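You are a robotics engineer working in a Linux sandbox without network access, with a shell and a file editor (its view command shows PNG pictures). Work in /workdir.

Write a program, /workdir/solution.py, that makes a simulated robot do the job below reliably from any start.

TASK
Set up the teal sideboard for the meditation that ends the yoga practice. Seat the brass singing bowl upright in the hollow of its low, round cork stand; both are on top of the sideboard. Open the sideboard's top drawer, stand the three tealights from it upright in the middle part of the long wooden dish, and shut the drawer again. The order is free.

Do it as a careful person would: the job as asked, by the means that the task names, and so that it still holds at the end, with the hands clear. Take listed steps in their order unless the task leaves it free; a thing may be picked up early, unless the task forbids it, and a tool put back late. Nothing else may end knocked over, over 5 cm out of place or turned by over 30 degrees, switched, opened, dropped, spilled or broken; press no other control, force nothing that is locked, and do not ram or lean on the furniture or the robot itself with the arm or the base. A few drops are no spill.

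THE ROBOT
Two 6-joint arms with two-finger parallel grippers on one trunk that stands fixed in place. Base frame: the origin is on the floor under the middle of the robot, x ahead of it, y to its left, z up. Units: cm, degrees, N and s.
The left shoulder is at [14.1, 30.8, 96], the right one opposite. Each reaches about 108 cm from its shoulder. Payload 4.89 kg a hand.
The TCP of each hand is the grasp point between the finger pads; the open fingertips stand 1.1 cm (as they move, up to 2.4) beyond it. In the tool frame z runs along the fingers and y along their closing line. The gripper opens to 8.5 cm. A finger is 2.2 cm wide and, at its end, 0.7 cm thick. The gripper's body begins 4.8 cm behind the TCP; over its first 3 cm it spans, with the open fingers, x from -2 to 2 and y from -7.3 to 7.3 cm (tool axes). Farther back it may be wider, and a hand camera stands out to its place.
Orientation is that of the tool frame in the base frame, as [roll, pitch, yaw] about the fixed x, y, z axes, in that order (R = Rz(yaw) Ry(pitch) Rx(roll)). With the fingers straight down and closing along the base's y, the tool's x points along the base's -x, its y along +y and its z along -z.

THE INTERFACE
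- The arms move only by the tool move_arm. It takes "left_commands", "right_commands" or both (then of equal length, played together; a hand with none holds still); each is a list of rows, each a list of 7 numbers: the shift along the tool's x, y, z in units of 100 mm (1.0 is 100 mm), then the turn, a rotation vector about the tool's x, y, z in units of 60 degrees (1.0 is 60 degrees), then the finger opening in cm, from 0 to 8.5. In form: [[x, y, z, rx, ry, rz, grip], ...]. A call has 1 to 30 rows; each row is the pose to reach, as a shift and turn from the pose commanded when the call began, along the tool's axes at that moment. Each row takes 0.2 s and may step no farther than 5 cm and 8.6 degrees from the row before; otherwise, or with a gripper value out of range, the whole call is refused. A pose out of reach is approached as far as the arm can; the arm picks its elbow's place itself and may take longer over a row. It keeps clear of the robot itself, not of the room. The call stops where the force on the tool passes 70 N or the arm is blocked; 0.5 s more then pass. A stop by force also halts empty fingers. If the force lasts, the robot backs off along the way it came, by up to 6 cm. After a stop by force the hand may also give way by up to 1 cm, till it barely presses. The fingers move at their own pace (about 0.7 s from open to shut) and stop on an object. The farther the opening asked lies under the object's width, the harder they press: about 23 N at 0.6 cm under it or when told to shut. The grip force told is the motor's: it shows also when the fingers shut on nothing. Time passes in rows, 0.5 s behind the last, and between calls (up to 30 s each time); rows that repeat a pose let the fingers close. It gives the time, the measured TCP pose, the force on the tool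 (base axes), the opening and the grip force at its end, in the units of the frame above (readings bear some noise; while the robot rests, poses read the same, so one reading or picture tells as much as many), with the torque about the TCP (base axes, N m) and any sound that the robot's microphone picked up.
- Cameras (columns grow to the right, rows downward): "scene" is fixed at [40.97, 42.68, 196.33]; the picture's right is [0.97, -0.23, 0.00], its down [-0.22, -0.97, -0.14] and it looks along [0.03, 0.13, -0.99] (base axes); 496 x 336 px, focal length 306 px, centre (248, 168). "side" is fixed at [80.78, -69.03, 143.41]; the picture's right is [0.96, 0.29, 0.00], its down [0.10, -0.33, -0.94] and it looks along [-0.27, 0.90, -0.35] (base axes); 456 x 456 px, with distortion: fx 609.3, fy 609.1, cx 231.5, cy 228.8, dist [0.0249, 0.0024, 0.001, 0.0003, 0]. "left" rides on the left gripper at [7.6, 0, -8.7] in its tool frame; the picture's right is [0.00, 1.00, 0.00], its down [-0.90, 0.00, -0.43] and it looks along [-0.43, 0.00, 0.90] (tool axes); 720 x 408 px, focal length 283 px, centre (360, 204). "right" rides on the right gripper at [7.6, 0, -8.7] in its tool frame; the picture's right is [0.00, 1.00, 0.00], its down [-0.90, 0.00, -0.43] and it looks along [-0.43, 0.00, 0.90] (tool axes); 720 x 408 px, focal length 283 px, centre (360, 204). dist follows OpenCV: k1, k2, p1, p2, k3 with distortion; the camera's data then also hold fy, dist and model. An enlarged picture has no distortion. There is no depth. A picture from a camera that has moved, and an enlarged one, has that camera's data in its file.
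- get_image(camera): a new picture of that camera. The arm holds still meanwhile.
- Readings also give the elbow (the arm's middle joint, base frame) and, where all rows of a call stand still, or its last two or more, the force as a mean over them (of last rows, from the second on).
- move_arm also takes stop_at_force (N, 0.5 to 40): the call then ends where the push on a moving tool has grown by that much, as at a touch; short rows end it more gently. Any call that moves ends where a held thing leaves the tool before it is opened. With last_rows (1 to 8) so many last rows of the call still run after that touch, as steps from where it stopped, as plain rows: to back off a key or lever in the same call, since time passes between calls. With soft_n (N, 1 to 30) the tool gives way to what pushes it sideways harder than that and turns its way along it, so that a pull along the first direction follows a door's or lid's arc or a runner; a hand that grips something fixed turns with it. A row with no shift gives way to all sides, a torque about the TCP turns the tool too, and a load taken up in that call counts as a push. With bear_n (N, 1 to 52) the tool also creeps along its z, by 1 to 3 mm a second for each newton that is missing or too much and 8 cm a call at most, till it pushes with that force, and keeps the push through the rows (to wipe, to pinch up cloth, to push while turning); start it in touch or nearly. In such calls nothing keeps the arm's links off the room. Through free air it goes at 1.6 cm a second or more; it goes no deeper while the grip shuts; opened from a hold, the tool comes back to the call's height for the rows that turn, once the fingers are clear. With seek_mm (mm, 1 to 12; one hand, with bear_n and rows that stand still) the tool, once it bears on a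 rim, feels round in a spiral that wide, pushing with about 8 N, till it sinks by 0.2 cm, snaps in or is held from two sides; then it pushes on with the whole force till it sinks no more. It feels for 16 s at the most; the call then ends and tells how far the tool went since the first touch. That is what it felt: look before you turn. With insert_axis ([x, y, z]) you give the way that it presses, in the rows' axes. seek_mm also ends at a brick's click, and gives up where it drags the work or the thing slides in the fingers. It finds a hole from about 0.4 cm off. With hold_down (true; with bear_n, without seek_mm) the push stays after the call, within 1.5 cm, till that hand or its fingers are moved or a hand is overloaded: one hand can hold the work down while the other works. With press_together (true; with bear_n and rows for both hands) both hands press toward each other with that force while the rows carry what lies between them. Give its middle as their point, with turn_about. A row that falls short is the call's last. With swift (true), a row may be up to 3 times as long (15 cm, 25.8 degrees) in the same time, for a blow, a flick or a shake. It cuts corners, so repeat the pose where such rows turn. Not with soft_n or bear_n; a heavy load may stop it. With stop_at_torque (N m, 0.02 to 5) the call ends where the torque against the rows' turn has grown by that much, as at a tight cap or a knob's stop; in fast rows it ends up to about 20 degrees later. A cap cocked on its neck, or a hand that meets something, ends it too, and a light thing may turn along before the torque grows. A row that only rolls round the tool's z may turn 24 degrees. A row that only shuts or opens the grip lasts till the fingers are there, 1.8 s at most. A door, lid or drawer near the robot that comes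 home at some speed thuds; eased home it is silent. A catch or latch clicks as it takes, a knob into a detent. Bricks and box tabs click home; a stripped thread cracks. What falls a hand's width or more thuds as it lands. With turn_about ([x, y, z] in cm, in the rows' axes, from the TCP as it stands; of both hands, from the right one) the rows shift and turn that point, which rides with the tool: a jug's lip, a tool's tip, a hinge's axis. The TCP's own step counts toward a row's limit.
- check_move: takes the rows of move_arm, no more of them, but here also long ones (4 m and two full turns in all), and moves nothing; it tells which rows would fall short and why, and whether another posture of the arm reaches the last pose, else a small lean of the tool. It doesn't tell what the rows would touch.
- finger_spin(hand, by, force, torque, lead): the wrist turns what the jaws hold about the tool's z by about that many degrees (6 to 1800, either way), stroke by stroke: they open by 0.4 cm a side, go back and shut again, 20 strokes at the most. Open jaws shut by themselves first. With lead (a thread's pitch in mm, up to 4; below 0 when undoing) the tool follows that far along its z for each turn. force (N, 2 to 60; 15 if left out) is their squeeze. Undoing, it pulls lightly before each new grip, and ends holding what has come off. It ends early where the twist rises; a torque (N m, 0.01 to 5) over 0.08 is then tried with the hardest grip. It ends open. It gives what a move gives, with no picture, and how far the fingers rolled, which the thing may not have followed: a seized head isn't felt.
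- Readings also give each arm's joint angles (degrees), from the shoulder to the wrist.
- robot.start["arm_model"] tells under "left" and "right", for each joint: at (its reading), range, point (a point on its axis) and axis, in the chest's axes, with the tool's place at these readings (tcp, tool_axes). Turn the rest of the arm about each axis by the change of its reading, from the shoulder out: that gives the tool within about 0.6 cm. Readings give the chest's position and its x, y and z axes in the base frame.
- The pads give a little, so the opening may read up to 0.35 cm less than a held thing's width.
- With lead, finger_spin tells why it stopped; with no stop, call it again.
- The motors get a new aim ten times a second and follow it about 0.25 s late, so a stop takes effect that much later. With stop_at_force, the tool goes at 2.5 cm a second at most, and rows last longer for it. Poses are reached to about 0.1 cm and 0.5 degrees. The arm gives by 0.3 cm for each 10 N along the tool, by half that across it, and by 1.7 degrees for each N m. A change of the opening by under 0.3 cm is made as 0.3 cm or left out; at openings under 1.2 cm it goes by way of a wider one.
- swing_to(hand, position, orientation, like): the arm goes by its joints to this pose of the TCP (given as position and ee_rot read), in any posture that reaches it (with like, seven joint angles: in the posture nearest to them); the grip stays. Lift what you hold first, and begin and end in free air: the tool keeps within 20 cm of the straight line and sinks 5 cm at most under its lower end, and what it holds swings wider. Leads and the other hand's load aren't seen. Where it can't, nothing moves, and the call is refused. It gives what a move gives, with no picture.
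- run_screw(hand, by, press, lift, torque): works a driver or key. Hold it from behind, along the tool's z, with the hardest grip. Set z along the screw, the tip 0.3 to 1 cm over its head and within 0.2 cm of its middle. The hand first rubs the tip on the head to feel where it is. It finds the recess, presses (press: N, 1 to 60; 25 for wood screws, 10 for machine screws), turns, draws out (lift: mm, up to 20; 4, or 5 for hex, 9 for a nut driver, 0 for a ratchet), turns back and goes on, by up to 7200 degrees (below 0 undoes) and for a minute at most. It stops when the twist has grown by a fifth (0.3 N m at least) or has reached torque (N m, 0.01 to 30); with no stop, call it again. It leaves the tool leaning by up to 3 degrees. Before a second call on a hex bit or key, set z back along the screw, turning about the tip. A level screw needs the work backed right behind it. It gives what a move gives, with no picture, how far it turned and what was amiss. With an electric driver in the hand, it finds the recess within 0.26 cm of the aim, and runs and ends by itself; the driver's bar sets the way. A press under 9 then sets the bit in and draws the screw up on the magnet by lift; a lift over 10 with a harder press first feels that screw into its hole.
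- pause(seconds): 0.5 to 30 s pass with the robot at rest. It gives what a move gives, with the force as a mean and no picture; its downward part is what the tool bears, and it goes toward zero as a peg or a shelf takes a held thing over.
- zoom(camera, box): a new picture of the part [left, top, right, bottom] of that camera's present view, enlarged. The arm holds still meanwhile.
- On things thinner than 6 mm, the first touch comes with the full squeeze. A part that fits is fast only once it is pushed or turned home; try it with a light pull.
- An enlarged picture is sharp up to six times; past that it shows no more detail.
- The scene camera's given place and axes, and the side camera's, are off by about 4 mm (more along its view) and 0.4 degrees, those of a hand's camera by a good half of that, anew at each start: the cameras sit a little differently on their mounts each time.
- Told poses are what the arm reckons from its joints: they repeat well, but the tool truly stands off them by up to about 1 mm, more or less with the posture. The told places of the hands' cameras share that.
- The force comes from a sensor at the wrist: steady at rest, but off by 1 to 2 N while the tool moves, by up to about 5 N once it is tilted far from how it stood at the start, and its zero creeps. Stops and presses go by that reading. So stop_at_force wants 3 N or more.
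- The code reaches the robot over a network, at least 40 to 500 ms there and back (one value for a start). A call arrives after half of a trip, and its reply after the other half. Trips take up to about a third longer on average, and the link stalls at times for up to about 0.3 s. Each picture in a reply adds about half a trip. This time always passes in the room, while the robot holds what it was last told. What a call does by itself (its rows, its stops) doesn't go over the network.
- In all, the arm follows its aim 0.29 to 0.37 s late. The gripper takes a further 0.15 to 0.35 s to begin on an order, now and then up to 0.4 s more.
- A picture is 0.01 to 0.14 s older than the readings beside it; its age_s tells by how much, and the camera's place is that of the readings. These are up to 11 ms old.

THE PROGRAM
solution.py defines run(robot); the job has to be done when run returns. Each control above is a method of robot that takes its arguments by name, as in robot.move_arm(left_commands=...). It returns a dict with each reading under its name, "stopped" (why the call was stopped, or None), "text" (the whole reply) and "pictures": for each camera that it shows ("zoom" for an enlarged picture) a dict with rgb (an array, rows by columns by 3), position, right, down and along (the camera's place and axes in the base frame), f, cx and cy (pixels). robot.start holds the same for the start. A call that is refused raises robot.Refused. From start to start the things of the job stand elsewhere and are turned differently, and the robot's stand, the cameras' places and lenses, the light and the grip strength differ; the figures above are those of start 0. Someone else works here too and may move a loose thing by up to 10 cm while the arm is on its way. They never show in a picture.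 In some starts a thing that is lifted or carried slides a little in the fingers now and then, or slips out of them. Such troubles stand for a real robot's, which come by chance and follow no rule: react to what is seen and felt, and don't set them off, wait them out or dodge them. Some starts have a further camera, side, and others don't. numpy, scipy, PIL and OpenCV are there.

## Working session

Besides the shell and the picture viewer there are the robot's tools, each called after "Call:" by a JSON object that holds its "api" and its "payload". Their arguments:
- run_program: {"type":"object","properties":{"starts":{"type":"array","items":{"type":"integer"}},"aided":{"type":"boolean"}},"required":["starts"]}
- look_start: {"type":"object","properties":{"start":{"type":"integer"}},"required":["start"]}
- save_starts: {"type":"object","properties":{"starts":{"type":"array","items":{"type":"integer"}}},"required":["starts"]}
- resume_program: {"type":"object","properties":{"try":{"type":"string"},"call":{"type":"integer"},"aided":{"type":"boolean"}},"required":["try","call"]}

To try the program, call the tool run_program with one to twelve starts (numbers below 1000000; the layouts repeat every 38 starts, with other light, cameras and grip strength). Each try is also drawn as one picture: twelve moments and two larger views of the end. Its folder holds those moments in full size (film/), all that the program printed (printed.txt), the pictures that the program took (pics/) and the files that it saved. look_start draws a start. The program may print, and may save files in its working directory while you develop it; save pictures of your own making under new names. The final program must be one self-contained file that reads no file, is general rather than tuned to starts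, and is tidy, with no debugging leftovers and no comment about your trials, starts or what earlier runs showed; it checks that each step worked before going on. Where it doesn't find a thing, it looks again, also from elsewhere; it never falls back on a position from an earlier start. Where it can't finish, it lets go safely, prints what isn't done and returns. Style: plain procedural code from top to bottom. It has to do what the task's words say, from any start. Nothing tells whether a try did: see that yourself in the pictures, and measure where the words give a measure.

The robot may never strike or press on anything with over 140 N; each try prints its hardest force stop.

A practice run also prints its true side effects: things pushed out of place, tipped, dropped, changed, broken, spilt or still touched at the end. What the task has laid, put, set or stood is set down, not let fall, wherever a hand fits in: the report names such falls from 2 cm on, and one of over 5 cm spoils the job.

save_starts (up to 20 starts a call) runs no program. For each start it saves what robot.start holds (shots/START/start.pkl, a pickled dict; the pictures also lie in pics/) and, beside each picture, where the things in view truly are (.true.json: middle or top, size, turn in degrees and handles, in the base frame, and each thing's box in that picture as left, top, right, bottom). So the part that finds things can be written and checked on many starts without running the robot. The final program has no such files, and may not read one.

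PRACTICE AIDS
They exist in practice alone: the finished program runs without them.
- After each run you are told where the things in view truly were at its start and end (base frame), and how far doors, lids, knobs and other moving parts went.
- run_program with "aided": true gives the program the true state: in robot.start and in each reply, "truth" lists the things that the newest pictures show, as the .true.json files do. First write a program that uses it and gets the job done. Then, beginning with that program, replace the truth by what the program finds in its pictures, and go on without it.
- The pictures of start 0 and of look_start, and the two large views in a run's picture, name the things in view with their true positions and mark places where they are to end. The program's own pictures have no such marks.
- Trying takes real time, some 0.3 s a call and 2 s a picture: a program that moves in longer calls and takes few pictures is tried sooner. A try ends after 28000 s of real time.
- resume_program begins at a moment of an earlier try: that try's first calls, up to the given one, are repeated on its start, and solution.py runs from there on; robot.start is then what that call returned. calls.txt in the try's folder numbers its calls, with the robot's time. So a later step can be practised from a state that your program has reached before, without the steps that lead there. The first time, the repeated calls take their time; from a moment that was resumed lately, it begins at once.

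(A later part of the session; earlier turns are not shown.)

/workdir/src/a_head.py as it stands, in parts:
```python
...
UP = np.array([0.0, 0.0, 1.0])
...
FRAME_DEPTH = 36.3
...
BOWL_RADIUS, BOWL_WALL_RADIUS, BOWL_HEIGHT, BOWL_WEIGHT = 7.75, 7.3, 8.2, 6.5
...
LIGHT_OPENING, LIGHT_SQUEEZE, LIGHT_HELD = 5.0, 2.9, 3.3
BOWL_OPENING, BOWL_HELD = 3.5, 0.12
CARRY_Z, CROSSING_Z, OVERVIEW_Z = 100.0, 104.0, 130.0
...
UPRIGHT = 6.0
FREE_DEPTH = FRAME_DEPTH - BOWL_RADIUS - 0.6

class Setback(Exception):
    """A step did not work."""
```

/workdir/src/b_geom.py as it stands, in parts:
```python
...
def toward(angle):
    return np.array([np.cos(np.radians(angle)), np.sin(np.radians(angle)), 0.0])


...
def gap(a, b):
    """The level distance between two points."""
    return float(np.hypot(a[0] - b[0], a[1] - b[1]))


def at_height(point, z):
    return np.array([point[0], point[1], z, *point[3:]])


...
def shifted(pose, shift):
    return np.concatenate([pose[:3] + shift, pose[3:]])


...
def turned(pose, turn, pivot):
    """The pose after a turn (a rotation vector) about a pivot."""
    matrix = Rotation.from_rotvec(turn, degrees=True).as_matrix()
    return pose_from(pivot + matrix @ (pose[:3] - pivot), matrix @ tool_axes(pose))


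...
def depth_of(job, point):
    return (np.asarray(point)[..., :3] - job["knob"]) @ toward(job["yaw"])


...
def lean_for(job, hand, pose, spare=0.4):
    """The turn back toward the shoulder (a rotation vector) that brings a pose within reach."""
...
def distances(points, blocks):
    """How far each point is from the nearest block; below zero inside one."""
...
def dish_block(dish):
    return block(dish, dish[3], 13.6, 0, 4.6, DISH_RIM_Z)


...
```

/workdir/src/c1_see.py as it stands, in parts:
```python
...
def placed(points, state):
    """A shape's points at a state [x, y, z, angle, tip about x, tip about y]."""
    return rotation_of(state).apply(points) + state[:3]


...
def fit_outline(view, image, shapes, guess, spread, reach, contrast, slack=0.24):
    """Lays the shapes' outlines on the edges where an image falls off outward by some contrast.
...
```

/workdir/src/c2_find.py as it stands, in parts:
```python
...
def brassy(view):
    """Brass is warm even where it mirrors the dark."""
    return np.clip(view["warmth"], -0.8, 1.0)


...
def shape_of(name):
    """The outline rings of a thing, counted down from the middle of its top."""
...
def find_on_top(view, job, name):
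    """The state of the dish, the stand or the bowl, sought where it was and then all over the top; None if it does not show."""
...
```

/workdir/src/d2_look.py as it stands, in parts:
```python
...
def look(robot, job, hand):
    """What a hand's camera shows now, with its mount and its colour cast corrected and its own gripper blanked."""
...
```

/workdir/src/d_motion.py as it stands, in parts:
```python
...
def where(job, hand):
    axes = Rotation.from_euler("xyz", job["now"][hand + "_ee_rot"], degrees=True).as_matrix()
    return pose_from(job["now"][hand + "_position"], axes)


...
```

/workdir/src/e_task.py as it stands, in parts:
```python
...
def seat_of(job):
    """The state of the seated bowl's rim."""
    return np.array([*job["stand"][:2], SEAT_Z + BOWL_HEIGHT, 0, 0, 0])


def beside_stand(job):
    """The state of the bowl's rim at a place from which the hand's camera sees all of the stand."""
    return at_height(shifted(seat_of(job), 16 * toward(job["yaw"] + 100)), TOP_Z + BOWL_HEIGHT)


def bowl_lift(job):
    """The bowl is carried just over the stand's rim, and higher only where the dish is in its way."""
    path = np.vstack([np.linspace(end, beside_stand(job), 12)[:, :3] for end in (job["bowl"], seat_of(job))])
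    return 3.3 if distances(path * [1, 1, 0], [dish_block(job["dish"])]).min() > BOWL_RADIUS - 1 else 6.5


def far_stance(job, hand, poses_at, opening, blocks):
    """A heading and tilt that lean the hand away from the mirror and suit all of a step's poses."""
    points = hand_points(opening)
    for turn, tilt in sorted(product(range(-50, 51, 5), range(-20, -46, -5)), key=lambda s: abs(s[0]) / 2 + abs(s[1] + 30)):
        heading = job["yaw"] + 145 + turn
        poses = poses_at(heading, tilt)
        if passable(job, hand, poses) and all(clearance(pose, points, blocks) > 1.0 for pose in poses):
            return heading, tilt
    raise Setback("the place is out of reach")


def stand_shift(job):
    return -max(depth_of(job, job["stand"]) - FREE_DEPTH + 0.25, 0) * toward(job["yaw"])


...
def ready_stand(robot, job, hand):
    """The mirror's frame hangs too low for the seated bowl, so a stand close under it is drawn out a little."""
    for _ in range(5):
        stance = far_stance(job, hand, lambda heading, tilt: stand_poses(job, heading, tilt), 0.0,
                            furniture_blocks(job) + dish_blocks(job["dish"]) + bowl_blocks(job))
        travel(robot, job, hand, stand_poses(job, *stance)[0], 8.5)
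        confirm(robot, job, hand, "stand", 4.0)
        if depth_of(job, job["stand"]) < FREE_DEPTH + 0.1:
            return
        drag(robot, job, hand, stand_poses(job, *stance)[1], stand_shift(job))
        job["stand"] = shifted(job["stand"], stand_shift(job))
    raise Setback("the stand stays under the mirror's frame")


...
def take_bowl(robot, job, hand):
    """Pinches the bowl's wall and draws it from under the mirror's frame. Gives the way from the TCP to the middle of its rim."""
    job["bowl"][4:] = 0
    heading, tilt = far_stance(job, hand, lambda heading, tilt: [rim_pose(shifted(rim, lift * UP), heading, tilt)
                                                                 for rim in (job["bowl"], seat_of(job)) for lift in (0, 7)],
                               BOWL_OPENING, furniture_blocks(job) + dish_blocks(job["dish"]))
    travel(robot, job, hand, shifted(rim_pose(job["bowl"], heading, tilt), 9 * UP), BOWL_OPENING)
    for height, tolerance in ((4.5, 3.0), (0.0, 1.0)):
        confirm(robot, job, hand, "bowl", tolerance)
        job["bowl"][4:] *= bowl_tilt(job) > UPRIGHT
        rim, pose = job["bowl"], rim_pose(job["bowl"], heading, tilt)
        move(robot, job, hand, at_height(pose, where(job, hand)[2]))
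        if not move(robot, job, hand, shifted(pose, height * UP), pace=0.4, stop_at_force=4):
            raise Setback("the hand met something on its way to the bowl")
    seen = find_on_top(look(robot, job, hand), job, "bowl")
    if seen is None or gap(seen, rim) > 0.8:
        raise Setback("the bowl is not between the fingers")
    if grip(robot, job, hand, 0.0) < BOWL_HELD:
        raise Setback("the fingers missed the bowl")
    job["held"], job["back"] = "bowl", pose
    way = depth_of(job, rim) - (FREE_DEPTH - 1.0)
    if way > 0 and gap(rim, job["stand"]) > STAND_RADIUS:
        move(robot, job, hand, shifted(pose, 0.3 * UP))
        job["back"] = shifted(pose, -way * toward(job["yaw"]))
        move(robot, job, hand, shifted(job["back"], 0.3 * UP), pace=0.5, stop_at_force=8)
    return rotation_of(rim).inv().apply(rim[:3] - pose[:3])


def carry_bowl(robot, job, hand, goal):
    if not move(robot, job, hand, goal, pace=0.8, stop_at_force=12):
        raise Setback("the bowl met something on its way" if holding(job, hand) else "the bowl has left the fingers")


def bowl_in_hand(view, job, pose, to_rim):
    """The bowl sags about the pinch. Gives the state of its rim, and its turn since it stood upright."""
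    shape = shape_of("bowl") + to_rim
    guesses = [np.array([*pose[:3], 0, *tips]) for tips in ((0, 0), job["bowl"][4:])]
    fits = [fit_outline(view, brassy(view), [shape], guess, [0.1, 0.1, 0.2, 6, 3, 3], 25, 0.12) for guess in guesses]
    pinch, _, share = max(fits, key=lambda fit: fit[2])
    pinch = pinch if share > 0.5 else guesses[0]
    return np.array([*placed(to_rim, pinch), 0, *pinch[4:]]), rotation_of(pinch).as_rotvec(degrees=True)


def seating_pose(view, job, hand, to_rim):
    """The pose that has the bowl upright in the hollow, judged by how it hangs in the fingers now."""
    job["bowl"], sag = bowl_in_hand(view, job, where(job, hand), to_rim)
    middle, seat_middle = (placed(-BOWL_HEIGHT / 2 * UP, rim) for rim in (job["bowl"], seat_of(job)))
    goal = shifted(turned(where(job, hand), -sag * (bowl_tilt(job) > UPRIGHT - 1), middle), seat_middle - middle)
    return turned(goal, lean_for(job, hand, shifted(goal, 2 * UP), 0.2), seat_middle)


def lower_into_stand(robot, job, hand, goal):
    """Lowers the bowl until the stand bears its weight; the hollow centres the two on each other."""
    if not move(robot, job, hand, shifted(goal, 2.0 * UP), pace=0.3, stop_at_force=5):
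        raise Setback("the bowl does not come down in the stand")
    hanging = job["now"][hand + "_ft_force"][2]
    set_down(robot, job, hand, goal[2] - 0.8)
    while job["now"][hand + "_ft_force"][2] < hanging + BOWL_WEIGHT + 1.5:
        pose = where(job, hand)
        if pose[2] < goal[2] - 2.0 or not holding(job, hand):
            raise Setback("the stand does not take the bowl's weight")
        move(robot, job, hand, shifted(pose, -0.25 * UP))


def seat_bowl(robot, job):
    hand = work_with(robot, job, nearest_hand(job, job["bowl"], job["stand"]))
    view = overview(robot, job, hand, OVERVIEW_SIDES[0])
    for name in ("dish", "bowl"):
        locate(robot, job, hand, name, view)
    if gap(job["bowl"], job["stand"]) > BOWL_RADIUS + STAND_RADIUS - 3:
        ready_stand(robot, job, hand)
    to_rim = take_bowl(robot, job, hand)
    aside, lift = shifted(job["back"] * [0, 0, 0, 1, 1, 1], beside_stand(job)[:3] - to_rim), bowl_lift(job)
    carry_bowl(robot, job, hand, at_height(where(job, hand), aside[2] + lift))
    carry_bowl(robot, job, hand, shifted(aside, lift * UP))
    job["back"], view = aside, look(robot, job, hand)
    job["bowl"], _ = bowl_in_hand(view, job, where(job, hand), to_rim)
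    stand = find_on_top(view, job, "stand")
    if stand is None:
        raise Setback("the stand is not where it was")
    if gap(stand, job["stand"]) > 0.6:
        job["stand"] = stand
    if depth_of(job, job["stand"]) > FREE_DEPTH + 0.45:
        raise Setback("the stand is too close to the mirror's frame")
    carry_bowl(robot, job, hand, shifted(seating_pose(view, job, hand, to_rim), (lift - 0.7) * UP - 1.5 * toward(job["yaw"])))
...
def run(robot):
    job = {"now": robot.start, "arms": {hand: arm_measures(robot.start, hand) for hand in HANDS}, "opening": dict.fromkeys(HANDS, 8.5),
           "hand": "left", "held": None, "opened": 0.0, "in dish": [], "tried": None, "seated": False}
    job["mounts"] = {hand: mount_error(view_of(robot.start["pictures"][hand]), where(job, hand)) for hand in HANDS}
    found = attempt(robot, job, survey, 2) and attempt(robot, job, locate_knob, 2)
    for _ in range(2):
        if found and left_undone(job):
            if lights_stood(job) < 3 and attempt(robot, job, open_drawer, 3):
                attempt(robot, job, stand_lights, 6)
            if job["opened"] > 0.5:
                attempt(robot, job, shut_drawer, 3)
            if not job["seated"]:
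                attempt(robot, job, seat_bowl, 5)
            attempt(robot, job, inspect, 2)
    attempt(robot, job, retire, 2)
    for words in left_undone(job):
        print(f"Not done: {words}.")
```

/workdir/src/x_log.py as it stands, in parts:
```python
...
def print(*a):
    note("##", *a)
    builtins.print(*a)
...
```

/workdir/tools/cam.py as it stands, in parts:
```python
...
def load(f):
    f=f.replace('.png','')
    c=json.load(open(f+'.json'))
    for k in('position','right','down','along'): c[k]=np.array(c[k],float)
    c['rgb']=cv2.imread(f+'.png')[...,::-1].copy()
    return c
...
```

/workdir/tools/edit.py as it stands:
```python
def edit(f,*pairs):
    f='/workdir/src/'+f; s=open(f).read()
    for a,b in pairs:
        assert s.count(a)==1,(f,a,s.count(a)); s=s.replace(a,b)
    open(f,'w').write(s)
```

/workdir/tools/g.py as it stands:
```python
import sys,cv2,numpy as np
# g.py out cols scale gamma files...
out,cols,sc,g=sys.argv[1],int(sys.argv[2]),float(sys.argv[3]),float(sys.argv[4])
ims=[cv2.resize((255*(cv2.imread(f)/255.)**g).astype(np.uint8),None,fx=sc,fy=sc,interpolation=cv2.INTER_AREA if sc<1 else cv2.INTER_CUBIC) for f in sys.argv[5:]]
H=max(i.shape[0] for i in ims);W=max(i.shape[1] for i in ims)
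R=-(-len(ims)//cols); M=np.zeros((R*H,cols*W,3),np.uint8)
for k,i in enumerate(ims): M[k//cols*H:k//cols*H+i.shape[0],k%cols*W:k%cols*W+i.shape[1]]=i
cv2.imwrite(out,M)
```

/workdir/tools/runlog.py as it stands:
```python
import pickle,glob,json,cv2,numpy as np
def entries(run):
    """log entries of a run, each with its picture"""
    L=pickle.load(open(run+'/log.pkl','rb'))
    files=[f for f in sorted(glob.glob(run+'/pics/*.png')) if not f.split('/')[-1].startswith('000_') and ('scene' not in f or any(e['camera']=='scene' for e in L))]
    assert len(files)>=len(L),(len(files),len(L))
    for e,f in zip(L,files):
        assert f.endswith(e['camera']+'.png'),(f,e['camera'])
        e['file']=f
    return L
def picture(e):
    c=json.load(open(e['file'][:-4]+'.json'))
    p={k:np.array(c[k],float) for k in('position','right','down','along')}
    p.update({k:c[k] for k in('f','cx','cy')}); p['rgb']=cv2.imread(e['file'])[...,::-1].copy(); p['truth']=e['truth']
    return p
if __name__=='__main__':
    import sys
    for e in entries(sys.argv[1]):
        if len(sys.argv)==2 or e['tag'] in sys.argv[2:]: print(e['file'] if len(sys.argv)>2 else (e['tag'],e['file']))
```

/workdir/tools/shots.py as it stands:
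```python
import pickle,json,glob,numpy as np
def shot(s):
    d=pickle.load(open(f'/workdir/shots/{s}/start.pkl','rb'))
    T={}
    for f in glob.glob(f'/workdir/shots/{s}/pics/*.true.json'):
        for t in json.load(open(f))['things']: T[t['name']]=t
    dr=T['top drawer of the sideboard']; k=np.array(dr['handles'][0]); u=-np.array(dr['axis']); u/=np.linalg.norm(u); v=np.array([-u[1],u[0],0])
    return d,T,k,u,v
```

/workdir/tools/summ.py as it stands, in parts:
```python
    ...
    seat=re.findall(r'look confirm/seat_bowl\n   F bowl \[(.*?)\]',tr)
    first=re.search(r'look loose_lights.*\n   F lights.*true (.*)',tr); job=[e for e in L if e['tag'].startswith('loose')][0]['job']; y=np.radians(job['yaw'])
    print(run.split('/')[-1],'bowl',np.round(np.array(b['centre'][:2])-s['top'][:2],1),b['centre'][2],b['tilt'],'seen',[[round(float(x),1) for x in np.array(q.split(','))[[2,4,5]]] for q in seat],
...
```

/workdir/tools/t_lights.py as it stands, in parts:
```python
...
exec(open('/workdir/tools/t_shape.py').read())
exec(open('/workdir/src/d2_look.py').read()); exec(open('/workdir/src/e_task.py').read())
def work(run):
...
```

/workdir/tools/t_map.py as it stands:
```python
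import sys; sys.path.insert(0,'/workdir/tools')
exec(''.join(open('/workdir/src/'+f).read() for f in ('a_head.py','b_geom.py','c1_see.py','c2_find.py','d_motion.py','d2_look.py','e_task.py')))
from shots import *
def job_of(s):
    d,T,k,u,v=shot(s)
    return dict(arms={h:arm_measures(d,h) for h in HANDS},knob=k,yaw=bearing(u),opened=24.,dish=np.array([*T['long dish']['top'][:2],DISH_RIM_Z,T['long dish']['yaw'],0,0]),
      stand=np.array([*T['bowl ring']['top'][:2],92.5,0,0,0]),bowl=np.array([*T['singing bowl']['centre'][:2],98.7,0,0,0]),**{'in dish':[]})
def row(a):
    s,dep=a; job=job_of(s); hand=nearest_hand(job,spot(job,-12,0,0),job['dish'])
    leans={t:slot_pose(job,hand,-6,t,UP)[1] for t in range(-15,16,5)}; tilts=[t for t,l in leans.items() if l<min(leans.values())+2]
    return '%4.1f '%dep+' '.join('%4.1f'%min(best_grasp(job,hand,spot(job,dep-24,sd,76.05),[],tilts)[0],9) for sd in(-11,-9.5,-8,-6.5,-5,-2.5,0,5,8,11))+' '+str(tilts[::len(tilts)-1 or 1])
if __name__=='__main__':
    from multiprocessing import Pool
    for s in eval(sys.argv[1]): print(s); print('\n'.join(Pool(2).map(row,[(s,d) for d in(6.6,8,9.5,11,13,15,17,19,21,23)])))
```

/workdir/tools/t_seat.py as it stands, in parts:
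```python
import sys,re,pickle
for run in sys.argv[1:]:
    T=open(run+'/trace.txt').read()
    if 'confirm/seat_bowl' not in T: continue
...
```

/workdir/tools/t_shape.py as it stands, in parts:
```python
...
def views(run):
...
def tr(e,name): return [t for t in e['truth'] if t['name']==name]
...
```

```bash
cd /workdir; sed -i "s/look loose_lights/look look_into_drawer/; s/startswith('loose')/startswith('look_into_drawer')/" tools/summ.py; python3 tools/summ.py runs/029* | cut -c1-170; python3 - <<'E'
import pickle,numpy as np
for e in pickle.load(open('/workdir/runs/029_start89/log.pkl','rb')):
    if e['tag'] in('take_bowl/seat_bowl','seat_bowl/attempt','confirm/seat_bowl'): print([(t.get("centre"), t.get("tilt"), t.get("yaw")) for t in e["truth"] if "singing" in t["name"]],[t['top'] for t in e['truth'] if 'ring' in t['name']],e['now']['left_position'],e['now']['left_moment'],e['job']['bowl'].round(1))
E
python3 tools/g.py view/a.png 2 1 0.7 $(python3 tools/runlog.py runs/029_start89 seat_bowl/attempt); python3 tools/t_seat.py runs/029*
```

```text
029_start100 bowl [ 0.  -0.1] 95.7 2 seen [[99.5, -0.6, 0.1]] lights [(-6.1, 0.0, 0), (-0.2, -0.2, 0), (5.9, -0.2, 0)] drags 0 from [[14, 7], [10, -1], [14, -9]]
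029_start101 bowl [0. 0.] 95.7 1 seen [[99.6, -0.5, 1.8]] lights [(-0.1, -0.1, 0), (-6.1, -0.1, 0), (6.0, -0.0, 0)] drags 3 from [[10, 11], [7, 0], [9, -9]]
029_start102 bowl [0.1 0. ] 95.6 1 seen [[99.8, -0.3, 0.3]] lights [(5.9, -0.1, 0), (-6.0, 0.0, 0), (-0.1, 0.0, 0)] drags 3 from [[12, 10], [12, 0], [7, -8]]
029_start103 bowl [ 0.  -0.1] 95.7 2 seen [[99.6, -1.8, 0.5]] lights [(6.0, -0.0, 0), (-0.1, -0.1, 0), (-6.0, -0.2, 0)] drags 1 from [[14, 7], [12, 0], [10, -6]]
029_start104 bowl [ 0.  -0.1] 95.7 2 seen [[99.6, -1.5, 1.5]] lights [(-6.1, -0.1, 1), (6.2, 0.1, 1), (-0.1, -0.1, 1)] drags 5 from [[11, 10], [7, 1], [7, -10]]
029_start105 bowl [ 0.  -0.1] 95.7 2 seen [[99.6, -1.1, 0.2]] lights [(5.8, -0.2, 0), (-6.1, 0.0, 0), (-0.1, -0.2, 0)] drags 3 from [[12, 10], [12, 0], [7, -7]]
029_start106 bowl [0. 0.] 95.6 0 seen [[99.8, -0.7, 3.2]] lights [(5.9, -0.2, 0), (-6.1, -0.1, 0), (-0.1, -0.1, 0)] drags 1 from [[11, 7], [10, 0], [13, -10]]
029_start108 bowl [0. 0.] 95.7 2 seen [[99.8, -1.2, 0.7]] lights [(6.0, -0.0, 0), (-5.9, -0.2, 0), (0.1, -0.1, 0)] drags 2 from [[11, 9], [9, 0], [8, -8]]
029_start88 bowl [0. 0.] 95.7 2 seen [[100.0, -1.1, 0.1]] lights [(5.9, -0.1, 0), (0.0, 0.0, 0), (-5.9, 0.1, 0)] drags 0 from [[12, 9], [10, -1], [10, -7]]
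029_start89 bowl [0. 0.] 95.6 2 seen [[99.7, -2.1, 1.6]] lights [(6.1, 0.1, 1), (-5.9, 0.0, 1), (0.2, -0.0, 1)] drags 4 from [[13, 9], [10, 0], [10, -9]]
029_start93 bowl [ 0.  -0.1] 95.7 3 seen [[99.5, -0.9, 0.2]] lights [(6.1, -0.0, 0), (-5.9, 0.1, 0), (-0.1, -0.2, 0)] drags 3 from [[12, 9], [12, 0], [10, -10]]
029_start99 bowl [0. 0.] 95.7 2 seen [[99.6, -0.6, 0.7]] lights [(5.9, -0.2, 0), (-0.0, -0.2, 0), (-6.1, 0.0, 0)] drags 1 from [[11, 7], [8, 1], [13, -5]]
[([89.0, 20.7, 94.7], 0, 165.0)] [[86.9, 1.1, 91.3]] [84.12, 15.25, 97.18] [0.0, -0.14, 0.06] [89.  20.7 98.4  0.   0.  -0. ]
[([84.2, 16.6, 95.7], 0, 164.0)] [[86.9, 1.1, 91.3]] [79.09, 11.38, 100.95] [-0.37, 0.19, 0.05] [89.  20.7 98.4  0.   0.  -0. ]
[([86.3, 1.0, 97.1], 10, 161.0)] [[87.6, -3.1, 91.3]] [80.4, -4.25, 101.22] [-0.27, 0.13, 0.06] [ 83.8  16.9 101.    0.   -2.7   8. ]
[([84.0, 16.7, 94.7], 0, 164.0)] [[86.8, -3.0, 91.3]] [79.02, 11.4, 97.23] [-0.15, -0.17, 0.02] [83.9 16.8 98.5  0.   0.  -0. ]
[([83.4, 13.0, 97.8], 3, 170.0)] [[86.8, -3.0, 91.3]] [79.1, 7.28, 100.74] [-0.5, 0.15, -0.02] [83.9 16.8 98.5  0.   0.  -0. ]
[([85.4, -3.2, 98.5], 2, 168.0)] [[86.8, -3.0, 91.3]] [80.9, -8.94, 101.42] [-0.49, 0.16, 0.01] [ 83.4  13.3 101.5   0.   -3.4  -0.9]
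[([86.8, -3.1, 95.6], 2, 168.0)] [[86.8, -3.1, 91.3]] [82.35, -8.77, 107.8] [-0.21, -0.18, -0.04] [86.8 -3.1 99.6  0.   0.   0. ]
tart100 [[3], [3], [2]] 0.84 0.84 0.81 0.81 0.81 | 0.81 | 0.81 0.81@98.6 0.81@98.6 0.81@98.5
tart101 [[3], [3], [1]] 0.88 0.83 0.83 | 0.83 | 0.83 0.83@98.6 0.83@98.6 0.83@98.5
tart102 [[0], [0], [1]] 0.84 0.84 0.84 0.84 0.84 | 0.84 | 0.84 0.84@98.3 0.84@98.2 0.84@98.2
tart103 [[4], [4], [2]] 0.87 0.84 0.81 0.76 0.76 | 0.76 | 0.76 0.76@98.6 0.76@98.6 0.76@98.5
tart104 [[4], [4], [2]] 0.80 0.76 0.76 | 0.76 | 0.76 0.72@98.6 0.72@98.6 0.72@98.5
tart105 [[3], [3], [2]] 0.72 0.72 0.72 | 0.72 | 0.72 0.72@98.7 0.72@98.6 0.72@98.5
tart106 [[1], [1], [0]] 0.89 0.89 0.89 | 0.89 | 0.89 0.89@98.4 0.89@98.3 0.89@98.3
tart108 [[3], [3], [2]] 0.77 0.72 0.72 | 0.72 | 0.72 0.72@98.8 0.72@98.7 0.72@98.6
start88 [[3], [1], [2]] 0.79 0.79 0.79 0.76 0.76 | 0.65 | 0.65 0.52@98.9 0.52@98.9 0.52@98.8
start89 [[0], [10], [3], [2], [2]] 0.81 0.75 0.75 | 0.68 | 0.68 0.68@98.6 0.68@98.5 0.68@98.5
start93 [[3], [3], [3]] 0.76 0.76 0.76 | 0.76 | 0.76 0.73@98.6 0.73@98.6 0.73@98.5
start99 [[4], [4], [2]] 0.81 0.75 0.75 | 0.75 | 0.75 0.75@98.6 0.75@98.6 0.75@98.5
```

View /workdir/view/a.png

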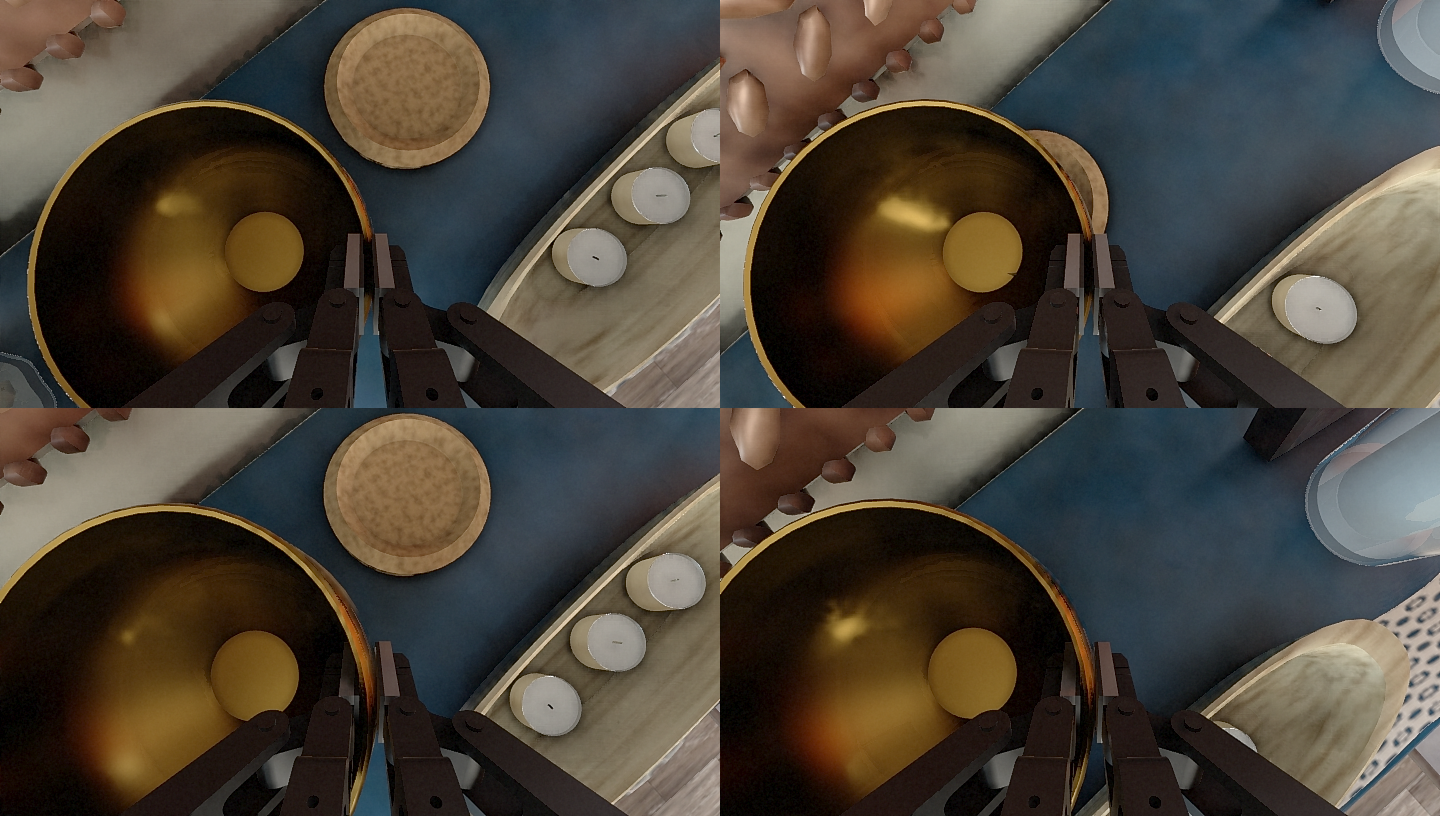

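```bash
cd /workdir; cat > tools/t_held.py <<'E'
import sys; sys.path.insert(0,'/workdir/tools')
exec(open('/workdir/tools/t_shape.py').read())
V=[([0.1,0.1,0.2,6,3,3],(0,)),([0.1,0.1,1,6,3,3],(0,)),([0.1,0.1,1,6,2,2],(0,1.5)),([0.2,0.2,1,6,1.5,1.5],(0,1.5)),([0.4,0.4,1,3,1,1],(0,1.5)),([0.6,0.6,1,0,0,0],(0,1.5))]
def work(run):
    out=[]
    for e,v in views(run):
        h=e['camera']; pose=where(e,h)
        if e['tag'].startswith('take_bowl'): to_rim=e['job']['bowl'][:3]-pose[:3]
        if e['job'].get('held')=='bowl' and tr(e,'singing bowl') and abs(pose[5])<3:
            t=tr(e,'singing bowl')[0]; row=[]
            for spread,drops in V:
                shape=shape_of('bowl')+to_rim
                s,shown,share=max([fit_outline(v,brassy(v),[shape],[*(pose[:3]-d*UP),0,0,0],spread,25,0.12) for d in drops],key=lambda f:f[2])
                c=placed(np.array([[0,0,-4.05]])+to_rim,s)[0]
                row.append([share,gap(c,t['centre']),c[2]-t['centre'][2],np.hypot(*s[4:])-t['tilt']])
            out.append((run,pose[2]+to_rim[2]-4.05-t['centre'][2],e['now'][h+'_width'],gap(pose[:3]+to_rim,t['centre']),row))
    return out
if __name__=='__main__':
    from multiprocessing import Pool
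    R=sum(Pool(2).map(work,sys.argv[1:]),[]); A=np.array([r[4] for r in R]); big=np.array([r[1]>1 for r in R])
    print(len(R),'no fit: lateral',np.percentile([r[3] for r in R],[50,90,100]).round(2),'width/drop',sorted((r[2],round(float(r[1]),1)) for r in R)[:14])
    for i,k in enumerate(V):
        B=A[~big,i]; print(k,'share min %.2f'%B[:,0].min(),'lat',np.percentile(B[:,1],[50,90,100]).round(2),'z',np.percentile(B[:,2],[0,50,100]).round(2),'tilt',np.percentile(B[:,3],[0,50,100]).round(1),'BIG',A[big,i].round(2).tolist())
E
python3 tools/t_held.py runs/024* runs/025* runs/026* runs/029*; python3 - <<'E'
import sys; sys.path.insert(0,'/workdir/tools')
exec(open('/workdir/tools/t_map.py').read().split('def row')[0])
o=[]
for s in range(38):
    j=job_of(s); sh=np.linalg.norm(stand_shift(j)); j['stand']=shifted(j['stand'],stand_shift(j))
    o.append((s,round(float(sh),1),round(float(distances(beside_stand(j)[:3]*[1,1,0],[dish_block(j['dish'])])),1),bowl_lift(j)))
print(o)
E
```

```text
47 no fit: lateral [0.62 0.82 0.91] width/drop [(0.39, 2.4), (0.65, 0.2), (0.65, 0.4), (0.68, 0.1), (0.68, 0.1), (0.68, 0.3), (0.7, 0.2), (0.72, 0.2), (0.72, 0.2), (0.72, 0.2), (0.72, 0.2), (0.72, 0.2), (0.73, 0.2), (0.74, 0.0)]
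([0.1, 0.1, 0.2, 6, 3, 3], (0,)) share min 0.83 lat [0.12 0.22 0.29] z [-0.55 -0.2   0.05] tilt [-1.9 -0.1  3.6] BIG [[0.69, 0.92, 1.19, 7.77]]
([0.1, 0.1, 1, 6, 3, 3], (0,)) share min 0.58 lat [0.26 0.38 0.44] z [-0.95 -0.49  0.21] tilt [-2.7  1.2  5.8] BIG [[0.98, 0.14, -0.2, 0.89]]
([0.1, 0.1, 1, 6, 2, 2], (0, 1.5)) share min 0.82 lat [0.19 0.33 0.54] z [-0.86 -0.46  0.12] tilt [-2.4  1.   4.8] BIG [[1.0, 0.15, -0.18, 0.87]]
([0.2, 0.2, 1, 6, 1.5, 1.5], (0, 1.5)) share min 0.84 lat [0.19 0.31 0.49] z [-0.8  -0.4   0.08] tilt [-2.4 -0.   4.2] BIG [[1.0, 0.15, -0.17, 0.77]]
([0.4, 0.4, 1, 3, 1, 1], (0, 1.5)) share min 0.86 lat [0.18 0.28 0.38] z [-0.63 -0.3   0.16] tilt [-3.5 -1.1  1.7] BIG [[0.98, 0.16, -0.16, 0.69]]
([0.6, 0.6, 1, 0, 0, 0], (0, 1.5)) share min 0.79 lat [0.2  0.32 0.42] z [-0.62 -0.26  0.23] tilt [-5. -3.  0.] BIG [[0.98, 0.19, -0.09, 0.0]]
[(0, 4.6, 11.8, 3.3), (1, 1.9, 13.8, 3.3), (2, 4.4, 13.0, 3.3), (3, 2.2, 10.9, 3.3), (4, 1.3, 12.4, 3.3), (5, 1.2, 12.9, 3.3), (6, 2.3, 8.7, 3.3), (7, 0.6, 13.6, 3.3), (8, 2.6, 13.0, 3.3), (9, 4.0, 7.9, 3.3), (10, 1.2, 12.9, 3.3), (11, 0.1, 7.1, 3.3), (12, 0.0, 9.7, 3.3), (13, 2.9, 13.6, 3.3), (14, 3.6, 13.8, 3.3), (15, 1.2, 13.3, 3.3), (16, 3.9, 14.7, 3.3), (17, 2.5, 15.7, 3.3), (18, 1.4, 26.3, 3.3), (19, 4.5, 8.6, 3.3), (20, 1.7, 7.7, 3.3), (21, 3.4, 9.6, 3.3), (22, 1.7, 11.0, 3.3), (23, 1.2, 11.9, 3.3), (24, 0.4, 7.2, 3.3), (25, 0.0, 9.7, 3.3), (26, 1.0, 11.0, 3.3), (27, 3.3, 13.1, 3.3), (28, 2.7, 11.2, 3.3), (29, 2.3, 12.7, 3.3), (30, 2.7, 12.6, 3.3), (31, 2.5, 13.7, 3.3), (32, 4.4, 13.4, 3.3), (33, 0.0, 11.9, 3.3), (34, 3.6, 13.8, 3.3), (35, 0.0, 28.7, 3.3), (36, 2.8, 12.7, 3.3), (37, 2.1, 9.5, 3.3)]
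```

```bash
cd /workdir; cat > tools/t_disp.py <<'E'
import sys,pickle,numpy as np
sys.path.insert(0,'/workdir/tools')
from shots import shot
o=[]
for run in sys.argv[1:]:
    L=pickle.load(open(run+'/log.pkl','rb')); S=[(e['tag'],np.array(t['top'])) for e in L for t in e['truth'] if t['name']=='bowl ring']
    d,T,k,u,v=shot(int(run.split('start')[1])%38); pre=[p for tag,p in S if tag.startswith('take_bowl')]
    if pre: o.append((round(float(np.linalg.norm(S[-1][1]-S[0][1])),2),run[-7:],'u0 %.2f'%((S[0][1]-k)@u),'before %.2f'%((pre[0]-k)@u),'end %.2f'%((S[-1][1]-k)@u),'knob err %.2f'%((L[-1]['job']['knob']-k)@u)))
for r in sorted(o)[::-1]: print(*r)
E
python3 tools/t_disp.py runs/024* runs/025* runs/026* runs/029*
```

```text
5.16 start89 u0 30.60 before 27.70 end 27.60 knob err -0.11
4.67 start76 u0 32.31 before 27.58 end 27.65 knob err -0.27
4.6 _start2 u0 32.10 before 27.60 end 27.50 knob err -0.35
4.3 tart108 u0 32.10 before 27.80 end 27.80 knob err -0.11
4.2 start95 u0 32.20 before 27.90 end 28.00 knob err -0.06
3.8 _start9 u0 31.70 before 27.90 end 27.90 knob err -0.18
3.6 start92 u0 31.60 before 28.00 end 28.00 knob err -0.07
3.5 start97 u0 31.10 before 27.60 end 27.60 knob err -0.27
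3.4 tart103 u0 31.00 before 27.60 end 27.60 knob err -0.28
3.3 start90 u0 31.30 before 27.90 end 28.00 knob err -0.09
2.8 tart104 u0 30.40 before 27.60 end 27.60 knob err -0.18
2.6 start93 u0 30.20 before 27.70 end 27.60 knob err -0.19
2.6 start89 u0 30.60 before 27.90 end 28.00 knob err -0.12
2.5 tart106 u0 30.40 before 28.00 end 27.90 knob err -0.02
2.4 tart105 u0 30.00 before 27.50 end 27.60 knob err -0.24
2.4 _start8 u0 30.30 before 27.90 end 27.90 knob err -0.06
2.06 start31 u0 30.19 before 28.21 end 28.14 knob err 0.05
2.0 start93 u0 30.20 before 27.80 end 28.20 knob err -0.23
2.0 _start6 u0 30.00 before 28.00 end 28.00 knob err -0.17
1.9 _start1 u0 29.60 before 27.70 end 27.70 knob err -0.27
1.7 _start3 u0 29.90 before 28.20 end 28.20 knob err 0.16
1.5 start96 u0 29.40 before 27.80 end 27.90 knob err -0.15
1.4 start98 u0 29.40 before 27.90 end 28.00 knob err -0.16
1.4 start18 u0 29.10 before 27.90 end 27.70 knob err 0.05
1.22 start10 u0 28.90 before 27.50 end 27.70 knob err -0.12
1.12 _start4 u0 29.00 before 27.70 end 27.90 knob err -0.13
1.1 start99 u0 28.90 before 27.80 end 27.80 knob err -0.06
1.1 start91 u0 28.90 before 27.70 end 27.80 knob err -0.18
1.0 tart102 u0 28.70 before 27.70 end 27.70 knob err -0.01
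1.0 _start5 u0 28.90 before 28.00 end 27.90 knob err -0.05
0.45 start88 u0 27.30 before 27.30 end 27.70 knob err 0.32
0.1 tart101 u0 27.30 before 27.30 end 27.30 knob err 0.01
0.1 start87 u0 27.80 before 27.80 end 27.90 knob err 0.05
0.0 tart100 u0 28.10 before 28.10 end 28.10 knob err -0.00
```

```bash
cd /workdir; python3 - <<'E'
import sys; sys.path.insert(0,'tools')
from edit import edit
s=open('src/e_task.py').read()
def cut(s,a,b,new):
    i=s.index(a); j=s.index(b,i); return s[:i]+new+s[j:]
s=cut(s,'def bowl_lift(job):','def far_stance','')
s=cut(s,'def bowl_in_hand','def lower_into_stand','''def seating_pose(view, job, hand, to_rim):
    """The pose that has the bowl in the hollow, judged by a view of how far it has sagged or slid in the pinch."""
    pose = where(job, hand)
    guesses = [np.array([*(pose[:3] + to_rim - drop * UP), 0, 0, 0]) for drop in (0.3, 1.8)]
    fits = [fit_outline(view, brassy(view), [shape_of("bowl")], guess, [0.6, 0.6, 1, 0, 1, 1], 25, 0.12) for guess in guesses]
    rim, _, share = max(fits, key=lambda fit: fit[2])
    middle, seat_middle = (placed(-BOWL_HEIGHT / 2 * UP, state) for state in (rim if share > 0.5 else guesses[0], seat_of(job)))
    goal = shifted(pose, seat_middle - middle)
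    return turned(goal, lean_for(job, hand, shifted(goal, 2 * UP), 0.2), seat_middle)


''')
s=cut(s,'    to_rim = take_bowl(robot, job, hand)','    lower_into_stand(robot, job, hand, goal)','''    to_rim = take_bowl(robot, job, hand)
    view = bring_bowl_beside_stand(robot, job, hand, to_rim)
    over = at_height(seating_pose(view, job, hand, to_rim), where(job, hand)[2])
    carry_bowl(robot, job, hand, shifted(over, -1.5 * toward(job["yaw"])))
    seat, goal = seat_of(job), seating_pose(look(robot, job, hand), job, hand, to_rim)
''')
s=s.replace('''def seating_pose(view''','''def bring_bowl_beside_stand(robot, job, hand, to_rim):
    """Lifts the bowl, brings it upright beside the stand and gives the view that shows the stand in its place."""
    upright = turned(job["back"], [*-job["bowl"][4:], 0], job["back"][:3])
    aside = np.concatenate([beside_stand(job)[:3] - to_rim, upright[3:]])
    for goal in (at_height(where(job, hand), aside[2] + BOWL_LIFT), shifted(aside, BOWL_LIFT * UP)):
        carry_bowl(robot, job, hand, goal)
        if job["now"][hand + "_width"] < BOWL_FIRM:
            raise Setback("the bowl has slid in the fingers")
    job["bowl"], view = shifted(beside_stand(job), BOWL_LIFT * UP), look(robot, job, hand)
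    stand = find_on_top(view, job, "stand")
    if stand is None:
        raise Setback("the stand is not where it was")
    if gap(stand, job["stand"]) > 0.6:
        job["stand"] = stand
    if depth_of(job, job["stand"]) > job["free depth"] + 0.7:
        raise Setback("the stand is too close to the mirror's frame")
    return view


def seating_pose(view''')
open('src/e_task.py','w').write(s)
edit('e_task.py',('''    return -max(depth_of(job, job["stand"]) - FREE_DEPTH + 0.25, 0) * toward(job["yaw"])''','''    return -max(depth_of(job, job["stand"]) - job["free depth"], 0) * toward(job["yaw"])'''),
('''        if depth_of(job, job["stand"]) < FREE_DEPTH + 0.1:
''','''        job["free depth"] = max(job["free depth"], depth_of(job, job["stand"]) - STAND_LEEWAY)
        if depth_of(job, job["stand"]) < job["free depth"] + 0.35:
'''),
("(FREE_DEPTH - 1.0)","(FREE_DEPTH - 0.75)"),
("for lift in (0, 7)]","for lift in (0, BOWL_LIFT + 0.5)]"),
('''"tried": None, "seated": False}''','''"tried": None, "free depth": FREE_DEPTH, "seated": False}'''))
edit('a_head.py',("FREE_DEPTH = FRAME_DEPTH - BOWL_RADIUS - 0.6","FREE_DEPTH, STAND_LEEWAY = FRAME_DEPTH - BOWL_RADIUS - 0.85, 4.4"),
("BOWL_OPENING, BOWL_HELD = 3.5, 0.12","BOWL_OPENING, BOWL_HELD, BOWL_FIRM, BOWL_LIFT = 3.5, 0.12, 0.5, 6.5"))
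E
grep -n "F lights\|##\|force': 12" runs/029_start104/trace.txt | cut -c1-230 | head -40
```

```text
30:   F lights [[50.56, -10.12, 76.05], [47.3, -18.47, 76.05], [47.07, -30.47, 76.05]] ERR [[-0.04, 0.08], [0.1, 0.03], [0.07, -0.07]] true [([50.6, -10.2, 75.3], 0), ([47.2, -18.5, 75.3], 0), ([47.0, -30.4, 75.3], 0)]
37:28 t 84.5 r 12 [50.71, -19.64, 78.83, 0.0, -25.1, 0.2] uv (-13.31, 0.33) F [1.3, 1.7, 2.1] w 0.0 {'stop_at_force': 12} stopped in row 11 (right hand): the force on the tool changed by as much as was asked; the commanded pose no
42:   F lights [[50.95, -10.12, 76.05], [49.47, -19.23, 76.05], [47.49, -30.48, 76.05]] ERR [[-0.05, 0.08], [-0.03, 0.07], [0.09, -0.08]] true [([51.0, -10.2, 75.3], 0), ([49.5, -19.3, 75.3], 0), ([47.4, -30.4, 75.3], 0)]
48:   F lights [[49.39, -19.17, 76.05]] ERR [[-0.11, 0.13]] true [([51.0, -10.2, 75.3], 0), ([49.5, -19.3, 75.3], 0), ([47.4, -30.4, 75.3], 0)]
52:   F lights [[49.36, -19.18, 76.05]] ERR [[-0.14, 0.12]] true [([51.0, -10.2, 75.3], 0), ([49.5, -19.3, 75.3], 0), ([47.4, -30.4, 75.3], 0)]
70:   F lights [[76.48, -0.09, 92.95]] ERR [[0.08, 0.11]] true [([76.4, -0.2, 92.2], 1)]
73:   F lights [[50.92, -10.13, 76.05], [47.43, -30.49, 76.05]] ERR [[-0.08, 0.07], [0.03, -0.09]] true [([51.0, -10.2, 75.3], 0), ([47.4, -30.4, 75.3], 0)]
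80:63 t 165.0 r 11 [52.19, -14.65, 78.79, -49.8, -35.1, 0.0] uv (-11.84, 5.32) F [0.9, 3.9, 3.3] w 0.0 {'stop_at_force': 12} 
85:   F lights [[51.64, -13.32, 76.05], [47.52, -30.48, 76.05]] ERR [[-0.06, 0.08], [0.12, -0.08]] true [([51.7, -13.4, 75.3], 0), ([47.4, -30.4, 75.3], 0)]
90:   F lights [[51.74, -13.36, 76.05]] ERR [[0.04, 0.04]] true [([51.7, -13.4, 75.3], 0), ([47.4, -30.4, 75.3], 0)]
94:   F lights [[51.73, -13.32, 76.05]] ERR [[0.03, 0.08]] true [([51.7, -13.4, 75.3], 0), ([47.4, -30.4, 75.3], 0)]
111:   F lights [[76.56, -12.51, 92.95], [76.36, -0.1, 92.95]] ERR [[-0.04, -0.01], [-0.04, 0.1]] true [([76.6, -12.5, 92.2], 1), ([76.4, -0.2, 92.2], 1)]
114:   F lights [[47.51, -30.48, 76.05]] ERR [[0.11, -0.08]] true [([47.4, -30.4, 75.3], 0)]
115:## Setback: there is no room for the hand at the tealight.
120:   F lights [[47.5, -30.43, 76.05]] ERR [[0.1, -0.03]] true [([47.4, -30.4, 75.3], 0)]
127:100 t 245.4 r 17 [51.91, -25.24, 78.64, 10.1, -24.9, -24.7] uv (-12.11, -5.27) F [-0.1, -0.4, 0.2] w 0.0 {'stop_at_force': 12} 
132:   F lights [[48.71, -29.21, 76.05]] ERR [[0.01, -0.11]] true [([48.7, -29.1, 75.3], 0)]
139:111 t 272.7 r 13 [50.72, -26.69, 78.77, -0.0, -25.2, -24.9] uv (-13.3, -6.72) F [-1.0, 0.6, 3.6] w 0.0 {'stop_at_force': 12} stopped in row 9 (right hand): the force on the tool changed by as much as was asked; the commanded p
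144:   F lights [[50.13, -27.81, 76.05]] ERR [[0.03, 0.09]] true [([50.1, -27.9, 75.3], 0)]
149:   F lights [[50.17, -27.82, 76.05]] ERR [[0.07, 0.08]] true [([50.1, -27.9, 75.3], 0)]
153:   F lights [[49.93, -28.03, 76.05]] ERR [[-0.17, -0.13]] true [([50.1, -27.9, 75.3], 0)]
171:   F lights [[76.36, -0.08, 92.95], [76.56, -6.48, 92.95], [76.58, -12.51, 92.95]] ERR [[-0.04, 0.12], [-0.04, 0.02], [-0.02, -0.01]] true [([76.6, -12.5, 92.2], 1), ([76.4, -0.2, 92.2], 1), ([76.6, -6.5, 92.2], 1)]
203:163 t 394.1 l 9 [90.63, 0.97, 95.11, 145.2, -30.1, -0.3] uv (26.61, 20.95) F [2.2, -0.9, 4.7] w 0.0 {'stop_at_force': 12} 
221:177 t 416.0 l 6 [79.71, 15.2, 100.68, 144.9, -30.2, -0.2] uv (15.69, 35.18) F [0.2, -0.8, -4.6] w 0.76 {'stop_at_force': 12} 
222:178 t 419.4 l 10 [84.64, 10.69, 100.77, 144.9, -30.0, -0.1] uv (20.62, 30.67) F [-0.8, -0.2, -4.1] w 0.76 {'stop_at_force': 12} 
225:180 t 426.8 l 22 [86.63, -5.31, 101.33, 144.9, -29.9, -0.1] uv (22.61, 14.67) F [-0.7, 0.3, -4.5] w 0.76 {'stop_at_force': 12} 
244:   F lights [[76.71, -6.53, 92.95], [76.45, -0.11, 92.95], [76.69, -12.5, 92.95]] ERR [[0.11, -0.03], [0.05, 0.09], [0.09, -0.0]] true [([76.6, -12.5, 92.2], 1), ([76.4, -0.2, 92.2], 1), ([76.6, -6.5, 92.2], 1)]
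```

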